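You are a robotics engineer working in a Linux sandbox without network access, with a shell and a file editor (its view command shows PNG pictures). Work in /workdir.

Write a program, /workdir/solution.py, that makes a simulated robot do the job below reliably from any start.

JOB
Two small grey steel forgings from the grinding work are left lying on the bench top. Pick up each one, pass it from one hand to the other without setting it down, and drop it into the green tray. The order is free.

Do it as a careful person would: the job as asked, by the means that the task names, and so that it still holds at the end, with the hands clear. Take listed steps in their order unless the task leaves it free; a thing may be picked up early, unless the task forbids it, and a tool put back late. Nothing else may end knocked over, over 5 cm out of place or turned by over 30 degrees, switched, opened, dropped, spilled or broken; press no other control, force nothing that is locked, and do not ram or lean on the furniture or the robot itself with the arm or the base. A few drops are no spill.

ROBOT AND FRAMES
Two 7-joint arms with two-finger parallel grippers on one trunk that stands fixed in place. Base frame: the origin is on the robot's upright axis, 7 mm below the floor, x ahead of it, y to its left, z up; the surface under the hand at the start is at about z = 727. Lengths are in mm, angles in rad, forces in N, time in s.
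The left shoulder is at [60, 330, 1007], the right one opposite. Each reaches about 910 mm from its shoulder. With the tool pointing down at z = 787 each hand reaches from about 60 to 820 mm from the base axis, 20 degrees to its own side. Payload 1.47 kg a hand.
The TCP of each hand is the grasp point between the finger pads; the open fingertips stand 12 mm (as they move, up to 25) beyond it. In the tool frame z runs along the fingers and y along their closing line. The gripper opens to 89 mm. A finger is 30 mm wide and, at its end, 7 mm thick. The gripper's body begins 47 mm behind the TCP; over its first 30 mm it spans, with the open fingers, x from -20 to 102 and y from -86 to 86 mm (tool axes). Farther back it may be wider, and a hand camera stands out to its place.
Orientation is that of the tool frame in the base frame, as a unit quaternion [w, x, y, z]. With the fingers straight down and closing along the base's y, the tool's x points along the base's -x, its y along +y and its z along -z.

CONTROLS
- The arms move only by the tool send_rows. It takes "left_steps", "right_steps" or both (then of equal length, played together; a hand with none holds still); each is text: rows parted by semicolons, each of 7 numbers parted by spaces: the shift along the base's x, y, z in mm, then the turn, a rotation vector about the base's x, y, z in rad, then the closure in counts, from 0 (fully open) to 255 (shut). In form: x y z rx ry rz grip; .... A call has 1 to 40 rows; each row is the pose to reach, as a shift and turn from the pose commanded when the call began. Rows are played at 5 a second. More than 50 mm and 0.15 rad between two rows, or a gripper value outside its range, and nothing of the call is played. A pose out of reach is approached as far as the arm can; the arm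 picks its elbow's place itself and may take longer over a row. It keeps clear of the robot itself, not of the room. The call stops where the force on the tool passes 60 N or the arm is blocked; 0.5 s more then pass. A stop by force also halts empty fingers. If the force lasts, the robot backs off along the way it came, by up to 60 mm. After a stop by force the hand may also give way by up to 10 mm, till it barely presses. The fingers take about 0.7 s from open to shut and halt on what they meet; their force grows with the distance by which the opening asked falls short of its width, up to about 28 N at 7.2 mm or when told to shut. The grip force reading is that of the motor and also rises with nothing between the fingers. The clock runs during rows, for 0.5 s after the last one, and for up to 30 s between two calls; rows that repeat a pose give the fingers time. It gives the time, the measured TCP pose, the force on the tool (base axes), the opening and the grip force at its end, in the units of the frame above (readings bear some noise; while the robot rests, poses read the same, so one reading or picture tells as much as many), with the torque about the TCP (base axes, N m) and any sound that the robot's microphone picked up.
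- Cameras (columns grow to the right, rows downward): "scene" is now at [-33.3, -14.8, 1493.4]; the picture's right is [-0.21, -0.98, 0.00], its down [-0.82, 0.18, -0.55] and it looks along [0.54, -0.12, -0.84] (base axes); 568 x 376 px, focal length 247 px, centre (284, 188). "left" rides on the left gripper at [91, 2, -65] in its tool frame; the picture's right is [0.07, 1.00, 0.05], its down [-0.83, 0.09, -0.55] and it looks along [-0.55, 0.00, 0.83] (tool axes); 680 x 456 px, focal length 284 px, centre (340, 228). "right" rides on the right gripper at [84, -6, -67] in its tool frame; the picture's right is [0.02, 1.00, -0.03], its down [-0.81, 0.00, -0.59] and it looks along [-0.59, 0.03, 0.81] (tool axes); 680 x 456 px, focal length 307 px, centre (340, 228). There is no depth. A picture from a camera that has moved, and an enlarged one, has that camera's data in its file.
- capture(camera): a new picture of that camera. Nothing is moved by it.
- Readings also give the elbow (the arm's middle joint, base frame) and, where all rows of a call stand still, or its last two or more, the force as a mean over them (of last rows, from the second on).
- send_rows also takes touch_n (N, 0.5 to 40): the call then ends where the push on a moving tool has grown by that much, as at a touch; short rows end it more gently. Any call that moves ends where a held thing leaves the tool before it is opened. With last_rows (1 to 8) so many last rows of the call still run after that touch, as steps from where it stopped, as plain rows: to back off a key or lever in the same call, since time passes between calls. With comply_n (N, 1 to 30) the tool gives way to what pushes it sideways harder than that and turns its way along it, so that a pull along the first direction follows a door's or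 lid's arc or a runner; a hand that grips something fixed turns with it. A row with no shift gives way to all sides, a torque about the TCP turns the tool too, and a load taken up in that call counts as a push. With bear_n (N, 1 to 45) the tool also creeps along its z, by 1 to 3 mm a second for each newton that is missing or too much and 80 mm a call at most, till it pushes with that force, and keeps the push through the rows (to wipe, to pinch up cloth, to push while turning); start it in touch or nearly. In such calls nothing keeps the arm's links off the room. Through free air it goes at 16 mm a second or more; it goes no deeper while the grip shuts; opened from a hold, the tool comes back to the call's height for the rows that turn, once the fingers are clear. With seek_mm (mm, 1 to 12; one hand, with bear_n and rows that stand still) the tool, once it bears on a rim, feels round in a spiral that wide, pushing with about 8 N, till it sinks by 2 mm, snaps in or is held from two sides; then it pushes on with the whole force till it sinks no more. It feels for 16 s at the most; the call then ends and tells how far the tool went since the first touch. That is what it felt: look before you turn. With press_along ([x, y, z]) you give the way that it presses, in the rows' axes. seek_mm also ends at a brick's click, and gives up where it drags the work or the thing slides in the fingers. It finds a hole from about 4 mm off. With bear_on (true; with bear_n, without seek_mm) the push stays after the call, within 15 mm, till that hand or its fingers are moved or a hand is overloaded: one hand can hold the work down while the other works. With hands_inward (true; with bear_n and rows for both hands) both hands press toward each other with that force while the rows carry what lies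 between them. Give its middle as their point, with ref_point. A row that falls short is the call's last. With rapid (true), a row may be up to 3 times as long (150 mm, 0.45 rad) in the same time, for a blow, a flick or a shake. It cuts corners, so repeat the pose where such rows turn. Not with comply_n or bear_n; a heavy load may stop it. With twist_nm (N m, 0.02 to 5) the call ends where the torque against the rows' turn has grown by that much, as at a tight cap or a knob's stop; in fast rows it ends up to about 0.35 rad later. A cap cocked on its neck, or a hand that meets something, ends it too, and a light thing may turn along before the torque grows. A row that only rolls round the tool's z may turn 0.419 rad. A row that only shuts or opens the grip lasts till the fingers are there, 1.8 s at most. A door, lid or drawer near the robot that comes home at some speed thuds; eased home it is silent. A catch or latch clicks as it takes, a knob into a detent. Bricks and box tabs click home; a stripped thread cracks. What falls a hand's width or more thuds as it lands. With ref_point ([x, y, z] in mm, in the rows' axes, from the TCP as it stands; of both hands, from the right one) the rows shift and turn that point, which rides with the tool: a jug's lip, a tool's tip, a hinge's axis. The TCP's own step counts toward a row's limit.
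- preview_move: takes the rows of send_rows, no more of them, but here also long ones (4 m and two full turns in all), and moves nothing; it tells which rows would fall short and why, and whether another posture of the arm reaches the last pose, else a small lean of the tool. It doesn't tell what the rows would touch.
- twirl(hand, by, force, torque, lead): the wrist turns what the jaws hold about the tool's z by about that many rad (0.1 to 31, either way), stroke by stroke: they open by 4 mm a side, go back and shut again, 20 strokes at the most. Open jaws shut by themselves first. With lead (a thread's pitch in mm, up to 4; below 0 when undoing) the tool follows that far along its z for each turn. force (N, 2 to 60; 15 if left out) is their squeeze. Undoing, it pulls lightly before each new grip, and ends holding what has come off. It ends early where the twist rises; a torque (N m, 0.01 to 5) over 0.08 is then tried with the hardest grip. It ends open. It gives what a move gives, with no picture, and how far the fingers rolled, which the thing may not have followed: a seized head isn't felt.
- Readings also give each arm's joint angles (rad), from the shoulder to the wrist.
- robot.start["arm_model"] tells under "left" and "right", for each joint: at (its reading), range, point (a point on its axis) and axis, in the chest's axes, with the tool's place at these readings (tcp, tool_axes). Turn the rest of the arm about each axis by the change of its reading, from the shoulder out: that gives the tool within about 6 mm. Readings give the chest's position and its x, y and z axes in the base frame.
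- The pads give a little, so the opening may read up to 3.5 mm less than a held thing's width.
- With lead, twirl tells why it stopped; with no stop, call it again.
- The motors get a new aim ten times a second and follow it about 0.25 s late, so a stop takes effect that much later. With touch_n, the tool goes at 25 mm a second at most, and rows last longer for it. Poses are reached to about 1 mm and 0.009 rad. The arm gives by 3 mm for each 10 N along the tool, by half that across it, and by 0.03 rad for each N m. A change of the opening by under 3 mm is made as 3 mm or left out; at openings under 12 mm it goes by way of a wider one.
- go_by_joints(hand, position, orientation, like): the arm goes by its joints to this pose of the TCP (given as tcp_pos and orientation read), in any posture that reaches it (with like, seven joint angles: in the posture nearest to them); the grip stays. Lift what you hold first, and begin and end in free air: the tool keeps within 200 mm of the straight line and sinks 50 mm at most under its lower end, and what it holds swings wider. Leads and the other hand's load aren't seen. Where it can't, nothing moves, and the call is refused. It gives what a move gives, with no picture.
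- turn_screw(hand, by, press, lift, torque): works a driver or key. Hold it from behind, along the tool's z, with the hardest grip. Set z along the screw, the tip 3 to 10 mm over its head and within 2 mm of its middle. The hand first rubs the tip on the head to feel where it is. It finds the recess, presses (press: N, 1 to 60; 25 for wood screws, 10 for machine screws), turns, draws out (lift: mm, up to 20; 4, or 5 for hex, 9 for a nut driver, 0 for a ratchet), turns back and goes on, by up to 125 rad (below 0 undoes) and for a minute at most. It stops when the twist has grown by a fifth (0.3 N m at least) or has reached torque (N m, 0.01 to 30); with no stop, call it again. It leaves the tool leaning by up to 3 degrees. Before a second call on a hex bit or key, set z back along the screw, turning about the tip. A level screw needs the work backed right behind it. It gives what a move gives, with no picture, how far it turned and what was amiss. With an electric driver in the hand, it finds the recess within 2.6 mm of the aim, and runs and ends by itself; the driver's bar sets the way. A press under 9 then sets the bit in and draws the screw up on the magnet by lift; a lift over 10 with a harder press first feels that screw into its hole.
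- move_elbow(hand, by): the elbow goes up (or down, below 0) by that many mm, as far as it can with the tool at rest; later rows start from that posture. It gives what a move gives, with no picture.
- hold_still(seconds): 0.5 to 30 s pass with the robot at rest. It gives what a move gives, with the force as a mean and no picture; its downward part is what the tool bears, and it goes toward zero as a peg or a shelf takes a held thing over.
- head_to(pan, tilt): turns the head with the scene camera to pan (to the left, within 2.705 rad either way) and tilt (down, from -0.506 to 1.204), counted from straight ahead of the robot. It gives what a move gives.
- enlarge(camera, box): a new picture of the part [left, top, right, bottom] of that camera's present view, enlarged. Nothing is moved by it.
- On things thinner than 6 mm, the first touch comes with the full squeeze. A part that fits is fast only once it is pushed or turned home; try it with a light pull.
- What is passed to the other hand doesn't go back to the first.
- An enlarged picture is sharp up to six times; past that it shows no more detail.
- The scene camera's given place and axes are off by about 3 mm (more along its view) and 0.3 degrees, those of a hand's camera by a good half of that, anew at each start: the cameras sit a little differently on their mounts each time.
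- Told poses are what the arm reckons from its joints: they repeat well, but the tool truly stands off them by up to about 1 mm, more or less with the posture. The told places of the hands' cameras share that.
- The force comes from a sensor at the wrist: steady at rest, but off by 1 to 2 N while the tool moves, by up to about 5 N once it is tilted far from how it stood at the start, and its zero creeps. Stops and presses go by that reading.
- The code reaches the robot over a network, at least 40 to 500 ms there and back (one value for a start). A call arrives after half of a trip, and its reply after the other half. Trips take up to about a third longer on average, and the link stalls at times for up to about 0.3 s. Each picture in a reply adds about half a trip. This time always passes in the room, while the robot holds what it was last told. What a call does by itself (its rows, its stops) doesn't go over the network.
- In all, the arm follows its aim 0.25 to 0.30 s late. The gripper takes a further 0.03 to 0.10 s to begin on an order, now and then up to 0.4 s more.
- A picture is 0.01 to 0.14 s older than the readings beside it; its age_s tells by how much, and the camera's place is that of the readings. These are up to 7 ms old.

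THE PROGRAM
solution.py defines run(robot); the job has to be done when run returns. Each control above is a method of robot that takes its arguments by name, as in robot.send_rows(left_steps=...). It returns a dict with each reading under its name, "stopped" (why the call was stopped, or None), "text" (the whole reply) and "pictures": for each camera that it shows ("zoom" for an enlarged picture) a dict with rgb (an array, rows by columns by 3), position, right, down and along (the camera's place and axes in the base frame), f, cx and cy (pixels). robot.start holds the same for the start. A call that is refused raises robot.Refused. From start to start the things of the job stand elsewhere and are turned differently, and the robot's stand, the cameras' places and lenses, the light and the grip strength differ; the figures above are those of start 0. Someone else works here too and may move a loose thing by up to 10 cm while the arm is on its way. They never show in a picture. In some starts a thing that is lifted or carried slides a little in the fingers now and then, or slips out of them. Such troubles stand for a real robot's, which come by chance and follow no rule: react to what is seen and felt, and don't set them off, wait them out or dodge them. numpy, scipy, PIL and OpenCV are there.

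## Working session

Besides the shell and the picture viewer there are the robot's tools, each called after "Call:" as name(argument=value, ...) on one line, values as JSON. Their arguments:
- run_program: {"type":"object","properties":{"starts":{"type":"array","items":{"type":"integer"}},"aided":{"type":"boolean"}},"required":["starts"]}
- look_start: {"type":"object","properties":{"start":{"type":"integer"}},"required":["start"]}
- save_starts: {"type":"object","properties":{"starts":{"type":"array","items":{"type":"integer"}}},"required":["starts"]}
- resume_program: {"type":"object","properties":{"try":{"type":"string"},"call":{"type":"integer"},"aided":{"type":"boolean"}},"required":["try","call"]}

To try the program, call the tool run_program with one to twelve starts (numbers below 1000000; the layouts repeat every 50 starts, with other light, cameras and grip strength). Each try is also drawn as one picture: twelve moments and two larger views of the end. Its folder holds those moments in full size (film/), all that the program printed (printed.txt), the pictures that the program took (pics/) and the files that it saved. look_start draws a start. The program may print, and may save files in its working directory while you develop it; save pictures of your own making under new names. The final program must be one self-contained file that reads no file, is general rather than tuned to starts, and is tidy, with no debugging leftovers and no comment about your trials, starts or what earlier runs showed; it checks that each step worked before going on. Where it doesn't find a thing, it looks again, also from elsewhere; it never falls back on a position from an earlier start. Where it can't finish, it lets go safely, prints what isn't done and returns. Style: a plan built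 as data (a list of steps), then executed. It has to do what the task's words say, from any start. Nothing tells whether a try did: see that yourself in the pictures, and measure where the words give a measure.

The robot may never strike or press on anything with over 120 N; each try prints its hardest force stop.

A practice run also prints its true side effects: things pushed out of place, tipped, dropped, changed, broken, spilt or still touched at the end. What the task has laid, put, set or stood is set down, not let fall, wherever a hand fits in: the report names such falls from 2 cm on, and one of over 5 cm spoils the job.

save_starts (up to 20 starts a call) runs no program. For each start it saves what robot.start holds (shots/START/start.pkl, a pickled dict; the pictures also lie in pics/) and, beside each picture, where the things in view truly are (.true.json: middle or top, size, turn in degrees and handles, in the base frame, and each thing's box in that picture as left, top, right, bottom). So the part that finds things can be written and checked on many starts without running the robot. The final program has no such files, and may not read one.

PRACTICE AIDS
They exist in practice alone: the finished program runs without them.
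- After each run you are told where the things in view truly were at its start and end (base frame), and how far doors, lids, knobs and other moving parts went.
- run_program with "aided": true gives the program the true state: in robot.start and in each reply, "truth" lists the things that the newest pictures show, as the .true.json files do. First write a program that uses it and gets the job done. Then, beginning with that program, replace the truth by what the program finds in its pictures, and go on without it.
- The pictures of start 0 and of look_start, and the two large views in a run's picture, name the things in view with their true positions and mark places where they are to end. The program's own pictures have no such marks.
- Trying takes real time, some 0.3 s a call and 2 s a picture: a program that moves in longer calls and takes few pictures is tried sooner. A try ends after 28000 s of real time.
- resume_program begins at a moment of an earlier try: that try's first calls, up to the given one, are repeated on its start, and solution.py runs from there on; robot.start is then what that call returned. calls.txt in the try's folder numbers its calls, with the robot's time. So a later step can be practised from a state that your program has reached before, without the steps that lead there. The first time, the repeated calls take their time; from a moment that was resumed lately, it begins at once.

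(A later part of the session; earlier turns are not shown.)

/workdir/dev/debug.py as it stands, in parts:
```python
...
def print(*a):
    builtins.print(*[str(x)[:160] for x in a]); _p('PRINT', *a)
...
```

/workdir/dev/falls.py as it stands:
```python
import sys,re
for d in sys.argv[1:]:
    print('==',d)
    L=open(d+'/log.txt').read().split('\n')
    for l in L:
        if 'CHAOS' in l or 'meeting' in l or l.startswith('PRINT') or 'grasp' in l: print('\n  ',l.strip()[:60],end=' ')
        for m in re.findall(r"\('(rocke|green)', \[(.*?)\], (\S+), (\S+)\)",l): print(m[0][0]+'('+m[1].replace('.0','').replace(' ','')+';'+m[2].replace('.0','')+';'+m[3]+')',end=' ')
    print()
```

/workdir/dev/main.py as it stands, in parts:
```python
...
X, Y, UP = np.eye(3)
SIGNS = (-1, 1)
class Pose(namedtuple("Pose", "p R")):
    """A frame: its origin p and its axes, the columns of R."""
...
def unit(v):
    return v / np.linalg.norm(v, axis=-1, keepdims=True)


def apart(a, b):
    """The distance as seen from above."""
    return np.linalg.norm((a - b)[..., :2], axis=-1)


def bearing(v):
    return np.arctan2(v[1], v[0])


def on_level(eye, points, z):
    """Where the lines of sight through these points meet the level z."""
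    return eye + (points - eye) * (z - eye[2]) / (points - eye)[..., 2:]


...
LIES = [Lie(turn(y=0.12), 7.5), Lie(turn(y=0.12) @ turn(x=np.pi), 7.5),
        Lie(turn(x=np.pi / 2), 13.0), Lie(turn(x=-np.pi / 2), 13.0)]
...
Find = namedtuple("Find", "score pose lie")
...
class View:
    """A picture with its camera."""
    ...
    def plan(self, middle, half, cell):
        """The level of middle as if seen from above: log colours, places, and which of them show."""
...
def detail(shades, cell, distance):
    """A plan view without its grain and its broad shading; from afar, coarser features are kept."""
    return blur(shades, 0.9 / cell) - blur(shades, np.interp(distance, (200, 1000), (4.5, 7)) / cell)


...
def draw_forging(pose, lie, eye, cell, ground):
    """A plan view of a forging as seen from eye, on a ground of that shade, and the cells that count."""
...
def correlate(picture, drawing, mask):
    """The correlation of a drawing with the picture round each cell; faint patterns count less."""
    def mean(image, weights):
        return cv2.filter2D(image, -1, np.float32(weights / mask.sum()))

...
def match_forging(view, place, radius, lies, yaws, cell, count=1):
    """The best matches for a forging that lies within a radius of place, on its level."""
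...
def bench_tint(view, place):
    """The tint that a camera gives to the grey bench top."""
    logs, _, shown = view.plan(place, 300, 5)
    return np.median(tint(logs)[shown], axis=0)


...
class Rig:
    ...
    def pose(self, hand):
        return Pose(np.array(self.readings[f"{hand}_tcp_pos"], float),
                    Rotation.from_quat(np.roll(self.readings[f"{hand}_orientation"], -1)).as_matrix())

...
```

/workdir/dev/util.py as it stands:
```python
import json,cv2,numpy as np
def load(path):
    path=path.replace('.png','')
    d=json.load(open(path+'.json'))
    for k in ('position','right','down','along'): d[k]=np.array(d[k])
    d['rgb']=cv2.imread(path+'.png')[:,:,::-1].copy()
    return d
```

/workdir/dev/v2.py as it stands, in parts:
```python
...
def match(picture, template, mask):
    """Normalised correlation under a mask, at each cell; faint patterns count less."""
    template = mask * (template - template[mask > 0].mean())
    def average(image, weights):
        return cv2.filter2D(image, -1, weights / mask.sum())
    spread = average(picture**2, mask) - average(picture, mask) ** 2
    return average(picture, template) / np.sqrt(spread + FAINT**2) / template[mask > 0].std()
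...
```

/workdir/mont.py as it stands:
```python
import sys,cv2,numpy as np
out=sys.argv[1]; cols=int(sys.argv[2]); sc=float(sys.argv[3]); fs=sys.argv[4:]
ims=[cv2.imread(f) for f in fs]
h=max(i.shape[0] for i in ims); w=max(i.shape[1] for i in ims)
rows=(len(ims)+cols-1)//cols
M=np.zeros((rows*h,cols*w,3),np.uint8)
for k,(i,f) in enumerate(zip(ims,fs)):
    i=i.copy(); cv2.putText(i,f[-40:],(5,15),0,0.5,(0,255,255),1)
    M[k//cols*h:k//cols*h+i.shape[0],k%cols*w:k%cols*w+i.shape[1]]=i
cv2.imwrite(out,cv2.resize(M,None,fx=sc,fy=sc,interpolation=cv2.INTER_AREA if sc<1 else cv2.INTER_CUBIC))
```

```bash
cd /workdir && cat dev/slides.py; python dev/slides.py runs/00[6-9]* runs/01[0-2]* | cut -c1-200 | head -50; python - <<'E'
import sys; sys.path.insert(0,'dev')
import re,glob
for d in ('015_start106','015_start108','015_start107'):
    L=open('runs/%s/log.txt'%d).read().split('\n'); P=sorted(glob.glob('runs/%s/pics/*.png'%d))[3:]; i=0; out=[]
    for k,l in enumerate(L):
        if re.match(r'  #\d+ (capture|enlarge)',l):
            nxt=L[k+1]+L[k+2]
            if i<len(P) and ('refine' in nxt or re.search(r'0\.7\d[Ss]',nxt)): out.append(P[i].split('/')[-1][:-4]+':'+' '.join(re.findall(r'0\.\d\d[FfSs] \[ *\d+\.\d* +-?\d+',nxt)))
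            i+=1
    print(d,len(P),i,out[:14])
E
```

```text
import sys,re,numpy as np
for d in sys.argv[1:]:
    L=open(d+'/log.txt').read().split('\n')
    tag=None; out=[]; last={}
    for l in L:
        if l.startswith('moved by') and '[0. 0. 0.]' not in l: out.append(l[:40])
        m=re.match(r'^[\d.]+ (\w+) (\w+) \[(.*?)\] ([\d.]+) (.*?) w ',l)
        if m:
            tag=m[1]
            if m[5].strip() or np.linalg.norm(np.array(m[3].split(),float))>6: out.append(l[:150])
            continue
        m=re.match(r'^ +in (\w+) \[(.*)\] (\S+) (\S+)',l)
        if m:
            v=np.array(m[2].split(),float)
            if tag in('lift','meet','approach','backA','totray','lower') and m[1] in last and last[m[1]][0] in ('close','lift','meet','openA','backA','totray') and np.linalg.norm(v-last[m[1]][1])>1.8: out.append(f'{tag} {m[1]} {last[m[1]][1]}->{v} {m[3]} {m[4]}')
            last[m[1]]=(tag,v)
            if tag=='backA': out.append(f'B{v[2]}')
    print(d,out)
runs/006_start1 ['B33.6', 'B33.5']
runs/006_start2 ['B34.7', 'approach left [-7.4  0.4 13.8]->[-1.4 -6.4 34.8] -90.0 64', 'B36.3']
runs/006_start3 ['B38.7', 'approach left [-4.  0. 11.]->[-0.2 -6.6 33.6] -89.0 68', 'B37.8']
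runs/006_start4 ['meet left [-10.2  -0.4  19.9]->[-8.6  0.7 19.8] 89.0 78', 'B41.9', 'approach left [-1.   1.1  9.5]->[ 0.4 -7.  34.5] -89.0 66', 'B35.4']
runs/006_start5 ['B34.8', 'approach left [-8.6  0.2 13.3]->[-0.8 -5.3 33.3] -89.0 64', 'B36.2']
runs/006_start6 []
runs/007_start10 ['B33.2', 'meet left [-9.5  1.8 13.5]->[-9.2  0.4 18.7] 90.0 58', 'B33.7']
runs/007_start11 ['meet left [-8.5 -0.5 18.5]->[-8.  -0.4 21. ] 91.0 59', 'B33.4', 'totray right [ 1.3 -0.3 33.4]->[ 3.3 -0.7 34.5] 85.0 45', 'B32.2']
runs/007_start12 ['meet left [-10.6   0.4  19. ]->[-10.7  -0.8  22.2] 90.0 69', 'B36.1', 'B34.7', 'totray right [-1.3  0.1 34.7]->[ 4.2  0.6 36.5] 84.0 46']
runs/007_start13 ['lift left [-9.8 -0.  19.5]->[-10.3  -0.2  21.5] -48.0 7', 'meet left [-10.3  -0.2  21.5]->[-8.5 -0.1 20.3] 90.0 58', 'B34.9', 'B34.2']
runs/007_start14 ['B32.7', 'meet left [-10.3  -0.3  18.5]->[-9.4  0.2 21.4] 90.0 58', 'B33.9']
runs/007_start15 ['B32.3', 'B34.9']
runs/007_start16 ['meet left [-9.5  0.7 19.1]->[-9.7 -1.2 18.5] 90.0 58', 'B32.9', 'meet left [-9.8  0.9 19.4]->[-8.8 -0.8 19. ] 90.0 59', 'B34.4']
runs/007_start18 ['B37.1', 'approach left [-5.3  0.1 11.2]->[ 0.9 -5.3 30.9] -90.0 62', 'B30.3']
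runs/007_start7 ['B34.2', 'B33.2']
runs/007_start9 ['meet left [-10.2  -0.4  19.2]->[-9.2  0.4 21.3] 90.0 71', 'B39.7', 'B38.9']
runs/008_start4 ['meet left [-10.4  -0.7  20.1]->[-8.8  0.6 20.2] 87.0 78', 'B35.1', 'approach left [-8.3  0.  24.4]->[ 0.4 -2.  32.1] -91.0 65', 'B34.8']
runs/008_start9 ['36.8 openA left [ 0.3 -3.8 -7.2] 0.013  w 55.2 11.2 F [-0.1, 0.2, 0.0] [0.5, 0.0, 0.0] []', '38.2 backA left [-1.8  2.7  6.7] 0.013  w 55.2 11.2 F [-0.3, -0.4, -0.4] [0.2, 0.2, -0.1]
runs/009_start19 []
runs/010_start20 []
runs/010_start21 []
runs/010_start22 []
runs/010_start23 []
runs/010_start24 []
runs/010_start25 []
runs/011_start26 []
runs/011_start27 []
runs/011_start28 []
runs/011_start29 []
runs/011_start70 []
runs/011_start75 []
runs/012_start100 []
runs/012_start101 []
runs/012_start102 []
runs/012_start103 []
runs/012_start104 []
runs/012_start105 []
015_start106 137 137 ['016_right:0.82F [754.6 -19', '045_right:0.80F [598.  -20', '100_right:0.78F [787.1  73', '127_right:0.80F [798.   72', '151_left:0.79F [807.1  78', '197_right:0.67f [423.3 -23', '222_right:0.64f [423.  -22', '237_right:0.63f [422.9 -23', '266_zoom:0.73S [ 904.2 -567 0.72S [ 923.3 -444', '310_right:0.63f [422.  -23', '327_zoom:0.73S [ 903.3 -567', '381_zoom:0.73S [ 903.3 -567 0.72S [ 923.3 -444', '437_zoom:0.73S [ 905.1 -567']
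015_start108 151 151 ['016_left:0.87F [755.5  62', '042_left:0.81f [511.9  68', '057_left:0.75f [510.6  65', '072_left:0.80f [511.4  67', '116_left:0.90F [781.9 154', '153_zoom:0.84F [393.6 -45 0.70S [446.9 -40 0.68S [473.8 -70', '166_left:0.71F [495.2 182', '184_zoom:0.84F [393.6 -45 0.70S [446.8 -40 0.68S [474.2 -71', '244_zoom:0.84F [393.6 -45 0.70S [446.8 -40 0.68S [474.2 -72', '302_zoom:0.84F [393.6 -45 0.70S [446.9 -40 0.68S [473.8 -70', '358_zoom:0.84F [393.6 -45 0.70S [446.8 -40 0.68S [474.2 -71', '414_zoom:0.84F [393.6 -45 0.70S [446.9 -40 0.68S [473.8 -70', '469_zoom:0.84F [393.6 -45 0.70S [446.8 -40 0.68S [474.2 -71']
015_start107 33 33 ['016_left:0.81F [737.9  65', '042_left:0.79f [693.8 -17', '094_left:0.85F [767.5 162', '135_left:0.77F [702.8 165', '158_left:0.86F [702.4 165']
```

```bash
cd /workdir && ls runs/015_start106/pics | grep png | sed -n '48,58p' | tr '\n' ' '; ls runs/015_start108/pics | grep png | awk -F_ '$1>183 && $1<200' | tr '\n' ' '; python dev/falls.py runs/015_start107 | cut -c1-250;  python mont.py /tmp/m.png 3 0.62 runs/015_start106/pics/197_right.png runs/015_start106/pics/266_zoom.png runs/015_start108/pics/042_left.png runs/015_start108/pics/166_left.png runs/015_start108/pics/184_zoom.png runs/015_start107/pics/042_left.png
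```

```text
205_right.png 207_right.png 210_zoom.png 211_zoom.png 214_right.png 216_right.png 219_right.png 222_right.png 227_scene.png 229_right.png 231_right.png 184_zoom.png 187_right.png 189_right.png 193_zoom.png 195_left.png 199_zoom.png == runs/015_start107
g(285,-4,738;109;0) r(738,66,731;4;7) r(768,163,731;-26;7) 
   grasp left 26.0 tilt 0.13 seat [-9.  0. 19.] handle [-18.4   r(738,66,731;3;7) r(737,66,799;3;7) r(653,83,834;90;59) 
   meeting [652.   84.  723.4] 
   CHAOS lose left r(695,-18,731;-75;173) 
   PRINT Setback: the forging slipped out of the left hand 
   grasp left 26.0 tilt 0.13 seat [-9. -0. 19.] handle [-18.4   r(696,-18,731;-74;173) r(695,-18,798;-74;173) r(664,76,834;89;121) 
   meeting [664.   76.  723.4] r(664,76,833;90;121) r(664,76,833;90;122) r(661,70,826;91;135) r(664,76,832;90;135) r(664,76,833;90;135) r(664,75,833;90;135) r(664,75,832;90;135) 
   CHAOS lose right r(702,166,731;44;7) 
   PRINT Setback: the forging slipped out of the right hand 
   grasp left 26.0 tilt 0.13 seat [-9.  0. 19.] handle [-19.    r(768,163,731;-27;7) r(768,163,798;-27;7) r(665,79,834;101;59) 
   meeting [664.   80.  723.4] r(664,80,834;101;59) r(664,79,832;91;54) r(665,79,831;90;47) r(665,79,831;91;47) r(295,-30,823;98;46) r(295,-30,823;97;46) r(295,-30,824;97;46) 
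   CHAOS lose right g(285,-3,738;109;0) r(290,17,735;-85;176) 
   PRINT Setback: the forging slipped out of the right hand 
   PRINT Done: pass one forging and drop it into the green tray 
   grasp left 26.0 tilt 0.10 seat [-9.   0.  18.9] handle [-18. r(703,165,731;43;7) r(702,165,800;43;7) 
   CHAOS lose left r(703,166,731;41;7) 
   PRINT Setback: the forging slipped out of the left hand 
   grasp left 53.0 tilt 0.10 seat [-6.  -0.  16.5] handle [-4.  r(703,166,731;41;6) r(703,167,800;41;7) r(660,83,834;-174;51) 
   meeting [660.   84.  723.4] r(660,83,834;-174;50) r(660,84,834;-174;50) r(660,83,833;-175;46) r(660,83,832;-175;46) r(301,-38,835;-170;45) r(302,-38,835;-170;45) r(296,-41,795;-169;45) r(296,-41,765;-169;45) r(293,-26,741;-125;90) 
   PRINT Done: pass the other and drop it into the green tray 
   PRINT Done: take the hands clear 
```

View /tmp/m.png

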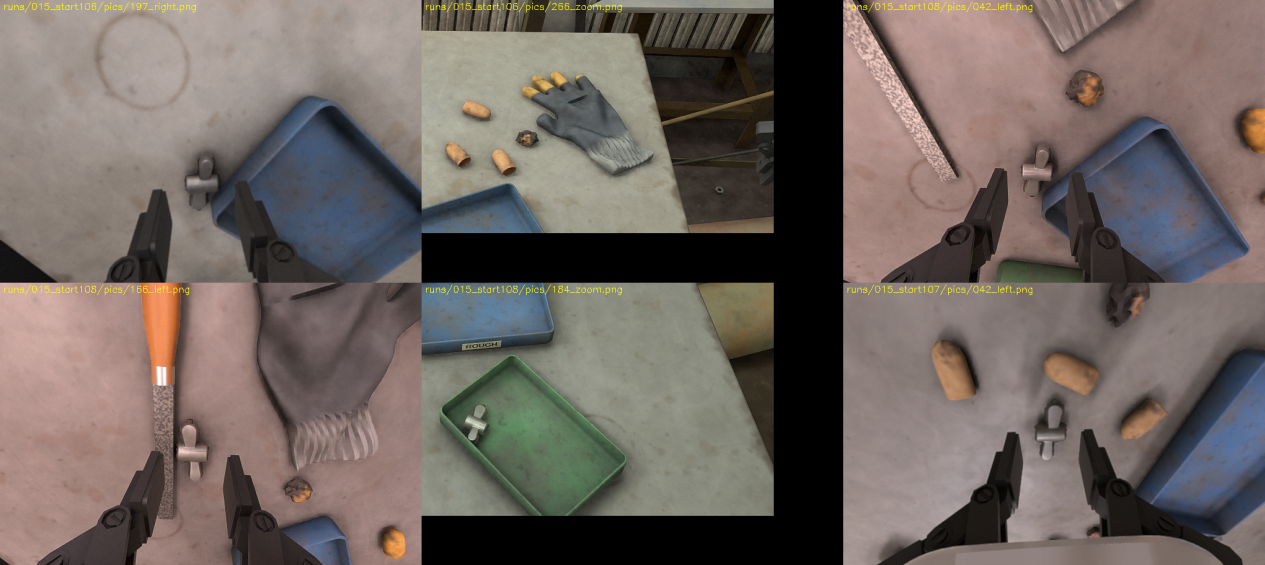

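```bash
cd /workdir && cat > dev/cands.py <<'E'
import sys,re,glob,ast,pickle,os; sys.path.insert(0,'/workdir/dev')
os.environ['OMP_NUM_THREADS']='1'; os.environ['OPENBLAS_NUM_THREADS']='1'
import numpy as np, main as M, cv2
cv2.setNumThreads(1)
from util import load
from multiprocessing import Pool
def items(d):
    L=open(d+'/log.txt').read(); P=sorted(glob.glob(d+'/pics/*.png'))[3:]
    zt=float(re.search(r'floor (\S+)',L)[1])
    T=[ast.literal_eval(x) for x in re.findall(r"\('rocke'.*?\)",L)]
    T=[t for t in T if t[1][2]<zt+19]
    i=0; step=''; seen=[]
    for l in L.split('\n'):
        if l and l[0]!=' ' and not l.startswith('PRINT'): step=l
        if re.match(r'  #\d+ (capture|enlarge)',l):
            f=P[i]; i+=1
            if step in('find_forging','check_tray','reach_for_forging'):
                c=load(f); key=np.r_[c['position'],c['cx'],c['cy']]
                if 'zoom' not in f and any(np.abs(key-k).max()<4 for k in seen): continue
                if 'zoom' in f and sum(np.abs(key-k).max()<25 for k in seen)>=2: continue
                seen.append(key); yield f,step,zt,T
def work(a):
    f,step,zt,T=a; v=M.View(load(f))
    mid=v.axes[2]+((v.size/2-v.centre)/v.f)@v.axes[:2]
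    place=M.on_level(v.eye,v.eye+mid,zt); out=[]
    for k in (0,2):
        lies=M.LIES[k:k+2]
        for r in M.match_forging(v,place,300 if 'zoom' in f else 180,lies,np.linspace(0,2*np.pi,21,endpoint=False),1.3,count=6):
            if r.score<0.42: continue
            t=min(T,key=lambda t:M.apart(np.array(t[1]),r.pose.p)); dist=M.apart(np.array(t[1]),r.pose.p)
            out.append(dict(f=f,step=step,zt=zt,p=r.pose.p,R=r.pose.R,lie=[l is r.lie for l in M.LIES].index(True),rough=r.score,dist=dist,t=t))
    return out
if __name__=='__main__':
    for d in sys.argv[1:]:
        if os.path.exists(d+'/cands.pkl'): continue
        with Pool(2) as p: R=sum(p.map(work,list(items(d))),[])
        pickle.dump(R,open(d+'/cands.pkl','wb')); print(d,len(R),flush=True)
E
time python dev/cands.py runs/015_* runs/012_* runs/011_* runs/010_* | tr '\n' ' '
```

```text
runs/015_start104 263 runs/015_start106 455 runs/015_start107 205 runs/015_start108 399 runs/012_start100 96 runs/012_start101 104 runs/012_start102 111 runs/012_start103 99 runs/012_start104 233 runs/012_start105 88 runs/011_start26 101 runs/011_start27 127 runs/011_start28 100 runs/011_start29 126 runs/011_start70 80 runs/011_start75 111 runs/010_start20 82 runs/010_start21 96 runs/010_start22 126 runs/010_start23 124 runs/010_start24 112 runs/010_start25 100 
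real	7m29.487s
user	13m19.243s
sys	0m3.603s
```

```bash
cd /workdir && cat > dev/evalc.py <<'E'
import sys,glob,pickle,os; sys.path.insert(0,'/workdir/dev')
os.environ['OMP_NUM_THREADS']='1'; os.environ['OPENBLAS_NUM_THREADS']='1'
import numpy as np, main as M, cv2, itertools
cv2.setNumThreads(1)
from util import load
from multiprocessing import Pool
from scipy import ndimage
def work(C):
    v=M.View(load(C[0]['f'])); out=[]
    cam=C[0]['f'].split('_')[-1][:-4].replace('zoom','scene')
    neutral=M.bench_tint(M.View(load(os.path.dirname(C[0]['f'])+'/000_%s.png'%cam)),np.array([560,0,727.]))
    for c in C:
        lie=M.LIES[c['lie']]; find=M.Find(0,M.Pose(c['p'],c['R']),lie); k=c['lie']//2*2
        def closer(find,lies,turns,cell): return M.match_forging(v,find.pose.p-find.lie.height*M.UP,10,lies,M.bearing(find.pose.R[:,0])+turns,cell)[0]
        t=np.linspace(-.42,.42,5); find=closer(find,M.LIES[k:k+2],np.r_[t,t+np.pi],1.3); find=closer(find,[find.lie],t/4,0.9)
        c=dict(c,score=find.score,p=find.pose.p,R=find.pose.R,lie=[l is find.lie for l in M.LIES].index(True))
        c['dist']=M.apart(np.array(c['t'][1]),c['p'])
        if c['score']>0.5 or c['dist']<10:
            logs,_,shown=v.plan(find.pose.p,50.4,0.9); c.update(logs=np.float16(logs),shown=shown,eye=v.eye,light=v.light,neutral=neutral); out.append(c)
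    return out
if __name__=='__main__':
    for d in sys.argv[1:]:
        if os.path.exists(d+'/ref.pkl'): continue
        C=pickle.load(open(d+'/cands.pkl','rb'))
        with Pool(2) as p: R=sum(p.map(work,[list(g) for _,g in itertools.groupby(C,lambda c:c['f'])]),[])
        pickle.dump(R,open(d+'/ref.pkl','wb'))
E
time python dev/evalc.py runs/015_* runs/012_* runs/011_* runs/010_*
cat > dev/showc.py <<'E'
import sys,glob,pickle; sys.path.insert(0,'/workdir/dev')
import numpy as np, main as M, cv2
def data():
    R=sum((pickle.load(open(f,'rb')) for f in sorted(glob.glob('/workdir/runs/*/ref.pkl'))),[])
    for c in R:
        standing=50<c['t'][3]<130; dy=(np.degrees(M.bearing(c['R'][:,0]))-c['t'][2]+90)%180-90
        c['zoom']='zoom' in c['f']
        c['kind']='false' if c['dist']>32 else 'true' if c['dist']<(12 if c['zoom'] else 6) and standing==(c['lie']>1) and abs(dy)<20 and c['shown'][26:-26,26:-26].all() else 'near'
    return R
def sheet(rows,path,key='score'):
    out=[]
    for C in rows:
        T=[]
        for c in C[:12]:
            a=np.ascontiguousarray(np.uint8(np.clip(np.exp(np.float32(c['logs']))-10,0,255))[:,:,::-1])
            cv2.putText(a,'%.2f%s%s'%(c[key],'FfSs'[c['lie']],' z' if c['zoom'] else ''),(1,11),0,0.42,(0,255,255),1); T.append(a)
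        out.append(np.hstack(T+[np.zeros((113,113,3),np.uint8)]*(12-len(T))))
    cv2.imwrite(path,np.vstack(out))
def report(R,key='score'):
    rows=[]
    for st in (0,1):
        for z in (0,1):
            S=[c for c in R if (c['lie']>1)==st and c['zoom']==z]
            T=sorted([c for c in S if c['kind']=='true'],key=lambda c:c[key]); F=sorted([c for c in S if c['kind']=='false'],key=lambda c:-c[key])
            print('  ','standing' if st else 'flat    ','zoom' if z else 'hand','true',len(T),np.round(np.percentile([c[key] for c in T] or [0],[0,2,10,50]),2),'false',np.round([F[k][key] for k in (0,2,9,19) if k<len(F)],2))
            rows+=[T,F]
    return rows
if __name__=='__main__': sheet(report(data()),'/tmp/c.png')
E
python dev/showc.py
```

```text
   flat     hand true 319 [0.44 0.64 0.75 0.84] false [0.6  0.54 0.52 0.51]
   flat     zoom true 73 [0.73 0.73 0.76 0.81] false [0.64 0.64 0.62 0.61]
   standing hand true 0 [0. 0. 0. 0.] false [0.66 0.62 0.6  0.58]
   standing zoom true 1 [0.65 0.65 0.65 0.65] false [0.7  0.68 0.63 0.6 ]
real	9m33.616s
user	17m2.865s
sys	0m8.808s
```

View /tmp/c.png

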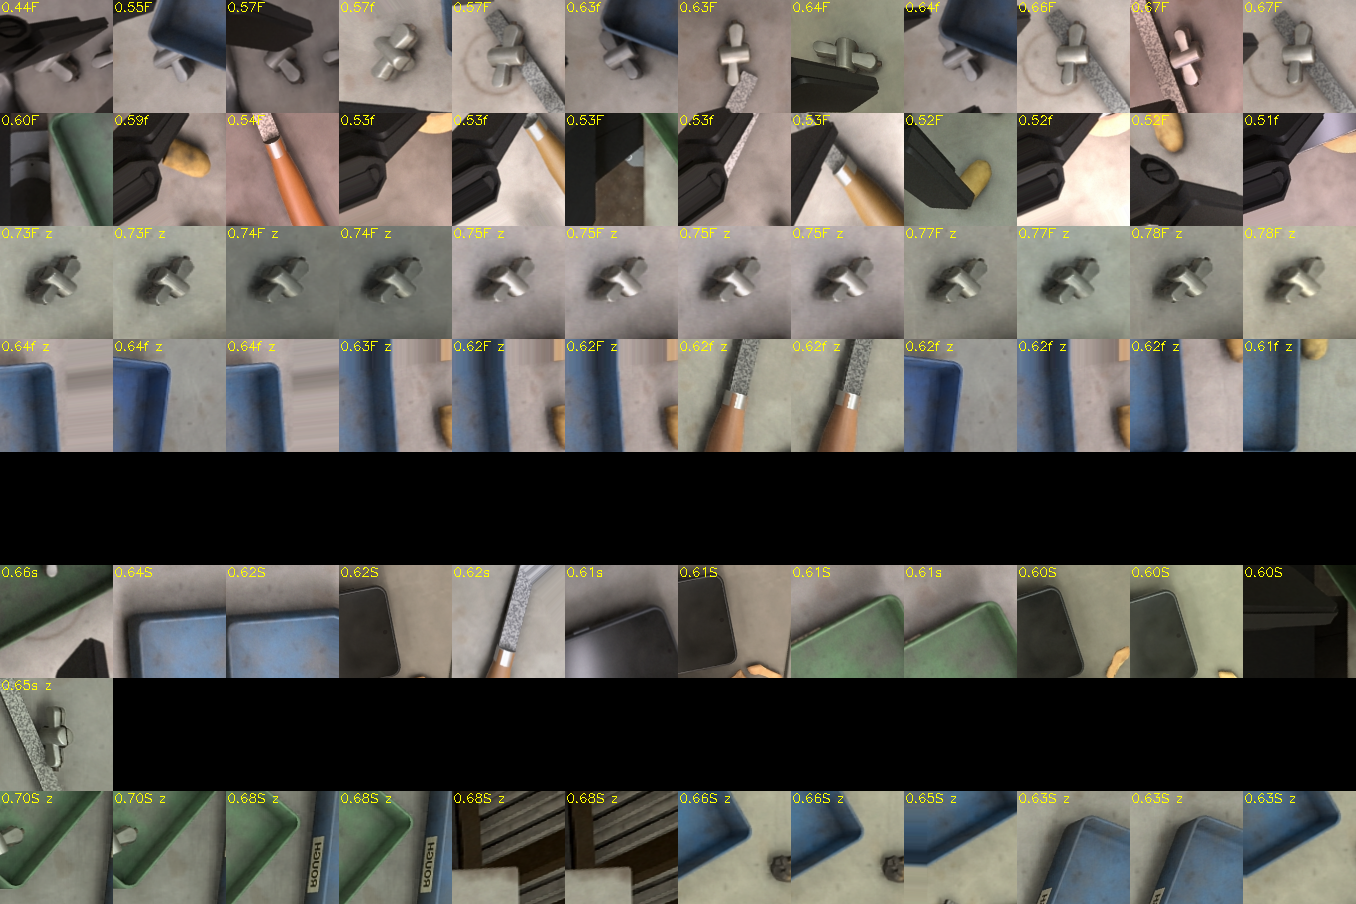

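```bash
cd /workdir && cat > dev/var.py <<'E'
import sys; sys.path.insert(0,'/workdir/dev')
from showc import *
from main import *
from util import load
R=[c for c in data() if c['kind']=='true' or (c['kind']=='false' and c['score']>0.5) or (50<c['t'][3]<130 and c['dist']<15)]
views={}
for c in R:
    if c['f'] not in views: views={c['f']:View(load(c['f']))}
    v=views[c['f']]; cell=0.9; lie=LIES[c['lie']]
    logs,places,shown=v.plan(c['p'],72,cell); n=len(logs)//2
    pic=detail(logs.mean(2),cell,np.linalg.norm(c['p']-v.eye))*shown
    ground=np.clip(np.median(logs[n-55:n+56,n-55:n+56])-v.light,-1,0)
    T,m=draw_forging(Pose(c['p'],c['R']),lie,v.eye,cell,ground)
    S=correlate(pic,T,m); c['base']=S[n-2:n+3,n-2:n+3].max()
    ax=unit((c['R']@[19,3.5,0])[:2])
    for sh in (15,25):
        side=[S[int(round(n+s*sh/cell*ax[1])),int(round(n+s*sh/cell*ax[0]))] for s in SIGNS]
        c['side%d'%sh]=c['base']-0.3*max(0,np.mean(side))
    r=apart(places,c['p'])
    for a,b in((7,10),(10,14),(15,20)): c['ring%d'%a]=c['base']-0.5*S[(r>a)&(r<b)].max()
    Tp,mp=np.pad(T,10),np.pad(m,10)
    for k in (4,8): c['mask%d'%k]=correlate(pic,Tp,ndimage.binary_dilation(mp,iterations=k))[n-2:n+3,n-2:n+3].max()
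    for k in (0.1,0.2):
        c['tanh%g'%k]=correlate(np.tanh(pic/k)*k*1.5,np.tanh(T/k)*k,m)[n-2:n+3,n-2:n+3].max()
for key in ('base','side15','side25','ring7','ring10','ring15','mask4','mask8','tanh0.1','tanh0.2'):
    print(key); report(R,key)
S=[c for c in R if 50<c['t'][3]<130 and c['dist']<15]
sheet([S[i:i+12] for i in range(0,len(S),12)],'/tmp/c.png')
pickle.dump(R,open('/tmp/R.pkl','wb'))
E
python dev/var.py
```

```text
base
   flat     hand true 319 [0.45 0.64 0.75 0.84] false [0.6  0.54 0.52 0.51]
   flat     zoom true 73 [0.72 0.73 0.76 0.81] false [0.64 0.64 0.62 0.61]
   standing hand true 0 [0. 0. 0. 0.] false [0.66 0.62 0.6  0.59]
   standing zoom true 1 [0.65 0.65 0.65 0.65] false [0.7  0.68 0.63 0.6 ]
side15
   flat     hand true 319 [0.45 0.62 0.74 0.83] false [0.58 0.52 0.5  0.47]
   flat     zoom true 73 [0.68 0.68 0.71 0.8 ] false [0.58 0.58 0.56 0.52]
   standing hand true 0 [0. 0. 0. 0.] false [0.52 0.49 0.47 0.47]
   standing zoom true 1 [0.62 0.62 0.62 0.62] false [0.56 0.54 0.52 0.49]
side25
   flat     hand true 319 [0.45 0.61 0.71 0.8 ] false [0.56 0.53 0.5  0.47]
   flat     zoom true 73 [0.72 0.72 0.75 0.81] false [0.6  0.6  0.57 0.55]
   standing hand true 0 [0. 0. 0. 0.] false [0.58 0.55 0.53 0.52]
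   standing zoom true 1 [0.61 0.61 0.61 0.61] false [0.62 0.61 0.56 0.53]
ring7
   flat     hand true 319 [0.34 0.53 0.63 0.72] false [0.46 0.41 0.36 0.34]
   flat     zoom true 73 [0.57 0.58 0.61 0.68] false [0.39 0.39 0.37 0.35]
   standing hand true 0 [0. 0. 0. 0.] false [0.41 0.35 0.33 0.32]
   standing zoom true 1 [0.51 0.51 0.51 0.51] false [0.4  0.37 0.36 0.35]
ring10
   flat     hand true 319 [0.34 0.53 0.64 0.75] false [0.5  0.43 0.4  0.36]
   flat     zoom true 73 [0.61 0.62 0.65 0.74] false [0.43 0.42 0.4  0.37]
   standing hand true 0 [0. 0. 0. 0.] false [0.42 0.35 0.33 0.32]
   standing zoom true 1 [0.54 0.54 0.54 0.54] false [0.45 0.4  0.37 0.36]
ring15
   flat     hand true 319 [0.27 0.5  0.61 0.7 ] false [0.47 0.41 0.38 0.36]
   flat     zoom true 73 [0.59 0.62 0.64 0.69] false [0.48 0.47 0.44 0.4 ]
   standing hand true 0 [0. 0. 0. 0.] false [0.41 0.36 0.34 0.33]
   standing zoom true 1 [0.48 0.48 0.48 0.48] false [0.45 0.42 0.37 0.35]
mask4
   flat     hand true 319 [0.38 0.59 0.74 0.83] false [0.55 0.52 0.48 0.47]
   flat     zoom true 73 [0.72 0.73 0.75 0.81] false [0.59 0.59 0.58 0.57]
   standing hand true 0 [0. 0. 0. 0.] false [0.61 0.6  0.57 0.54]
   standing zoom true 1 [0.63 0.63 0.63 0.63] false [0.66 0.64 0.61 0.57]
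mask8
   flat     hand true 319 [0.35 0.57 0.72 0.82] false [0.52 0.5  0.46 0.44]
   flat     zoom true 73 [0.73 0.74 0.74 0.81] false [0.61 0.6  0.58 0.56]
   standing hand true 0 [0. 0. 0. 0.] false [0.58 0.58 0.54 0.52]
   standing zoom true 1 [0.62 0.62 0.62 0.62] false [0.63 0.62 0.59 0.56]
tanh0.1
   flat     hand true 319 [0.37 0.57 0.71 0.8 ] false [0.54 0.52 0.47 0.44]
   flat     zoom true 73 [0.6  0.62 0.66 0.72] false [0.64 0.64 0.62 0.61]
   standing hand true 0 [0. 0. 0. 0.] false [0.67 0.63 0.57 0.55]
   standing zoom true 1 [0.65 0.65 0.65 0.65] false [0.68 0.67 0.62 0.59]
tanh0.2
   flat     hand true 319 [0.42 0.63 0.76 0.85] false [0.59 0.54 0.52 0.49]
   flat     zoom true 73 [0.69 0.71 0.75 0.79] false [0.67 0.65 0.64 0.63]
   standing hand true 0 [0. 0. 0. 0.] false [0.67 0.64 0.61 0.59]
   standing zoom true 1 [0.68 0.68 0.68 0.68] false [0.72 0.71 0.65 0.61]
```

View /tmp/c.png

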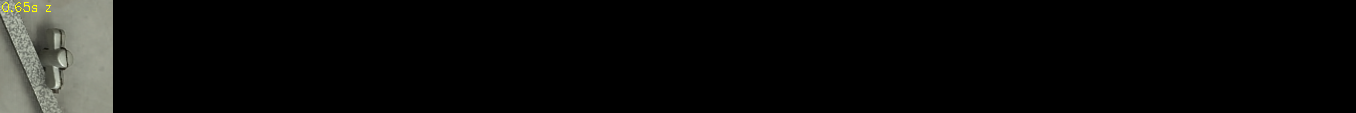

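```bash
cd /workdir && cat > /tmp/c.py <<'E'
import sys; sys.path.insert(0,'/workdir/dev')
from main import *
from util import load
import glob
rows=[]
A=[(f,np.array([484,180,738.]),92) for f in sorted(glob.glob('/workdir/runs/015_start108/pics/*.png')) if 183<int(f.split('/')[-1][:3])<243]
A+=[(sorted(glob.glob('/workdir/runs/015_start107/pics/*.png'))[-1],np.array([293,-26,741.]),-125)]
for f,p,yaw in A:
    v=View(load(f)); logs,_,shown=v.plan(p,36,0.5)
    if not shown.all() or 'scene' in f: continue
    t=np.radians(yaw)+np.linspace(-.2,.2,5)
    find=match_forging(v,p-13*UP,8,LIES[2:],np.r_[t,t+np.pi],0.9)[0]
    logs,_,shown=v.plan(find.pose.p,36,0.5)
    T,m=draw_forging(find.pose,find.lie,v.eye,0.5,np.clip(np.median(logs)-v.light,-1,0))
    D=detail(logs.mean(2),0.5,np.linalg.norm(p-v.eye))
    a=np.ascontiguousarray(np.uint8(np.clip(np.exp(logs)-10,0,255))[:,:,::-1]); cv2.putText(a,'%s %.2f'%(f.split('/')[-1][:6],find.score),(1,11),0,0.42,(0,255,255),1)
    g=lambda x:cv2.cvtColor(np.uint8(np.clip(128+x*300,0,255)),cv2.COLOR_GRAY2BGR)
    rows.append(np.vstack([a,g(D),g(T)]))
cv2.imwrite('/tmp/c.png',cv2.resize(np.hstack(rows),None,fx=1.3,fy=1.3))
E
python /tmp/c.py; grep -n -A3 "#19[1-3] \(enl\|capt\)" runs/015_start108/log.txt | cut -c1-200
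```

```text
369:  #193 capture right 
370-      spot_forgings 5.9s 0.75F [390.  -42.5 731.7] -28 0.75 0.37 0.25 0.43 0.53 0.37 0.38 0.51
371-  #194 531.6 send_rows right [354.7 -87.9 854.4] w 88.3 88.8 F [-0.2, 0.3, 0.5]  
372-  #195 533.0 go_by_joints right [ 429.6 -431.5  960.9] w 88.3 88.8 F [0.0, 0.1, 0.4]  
```

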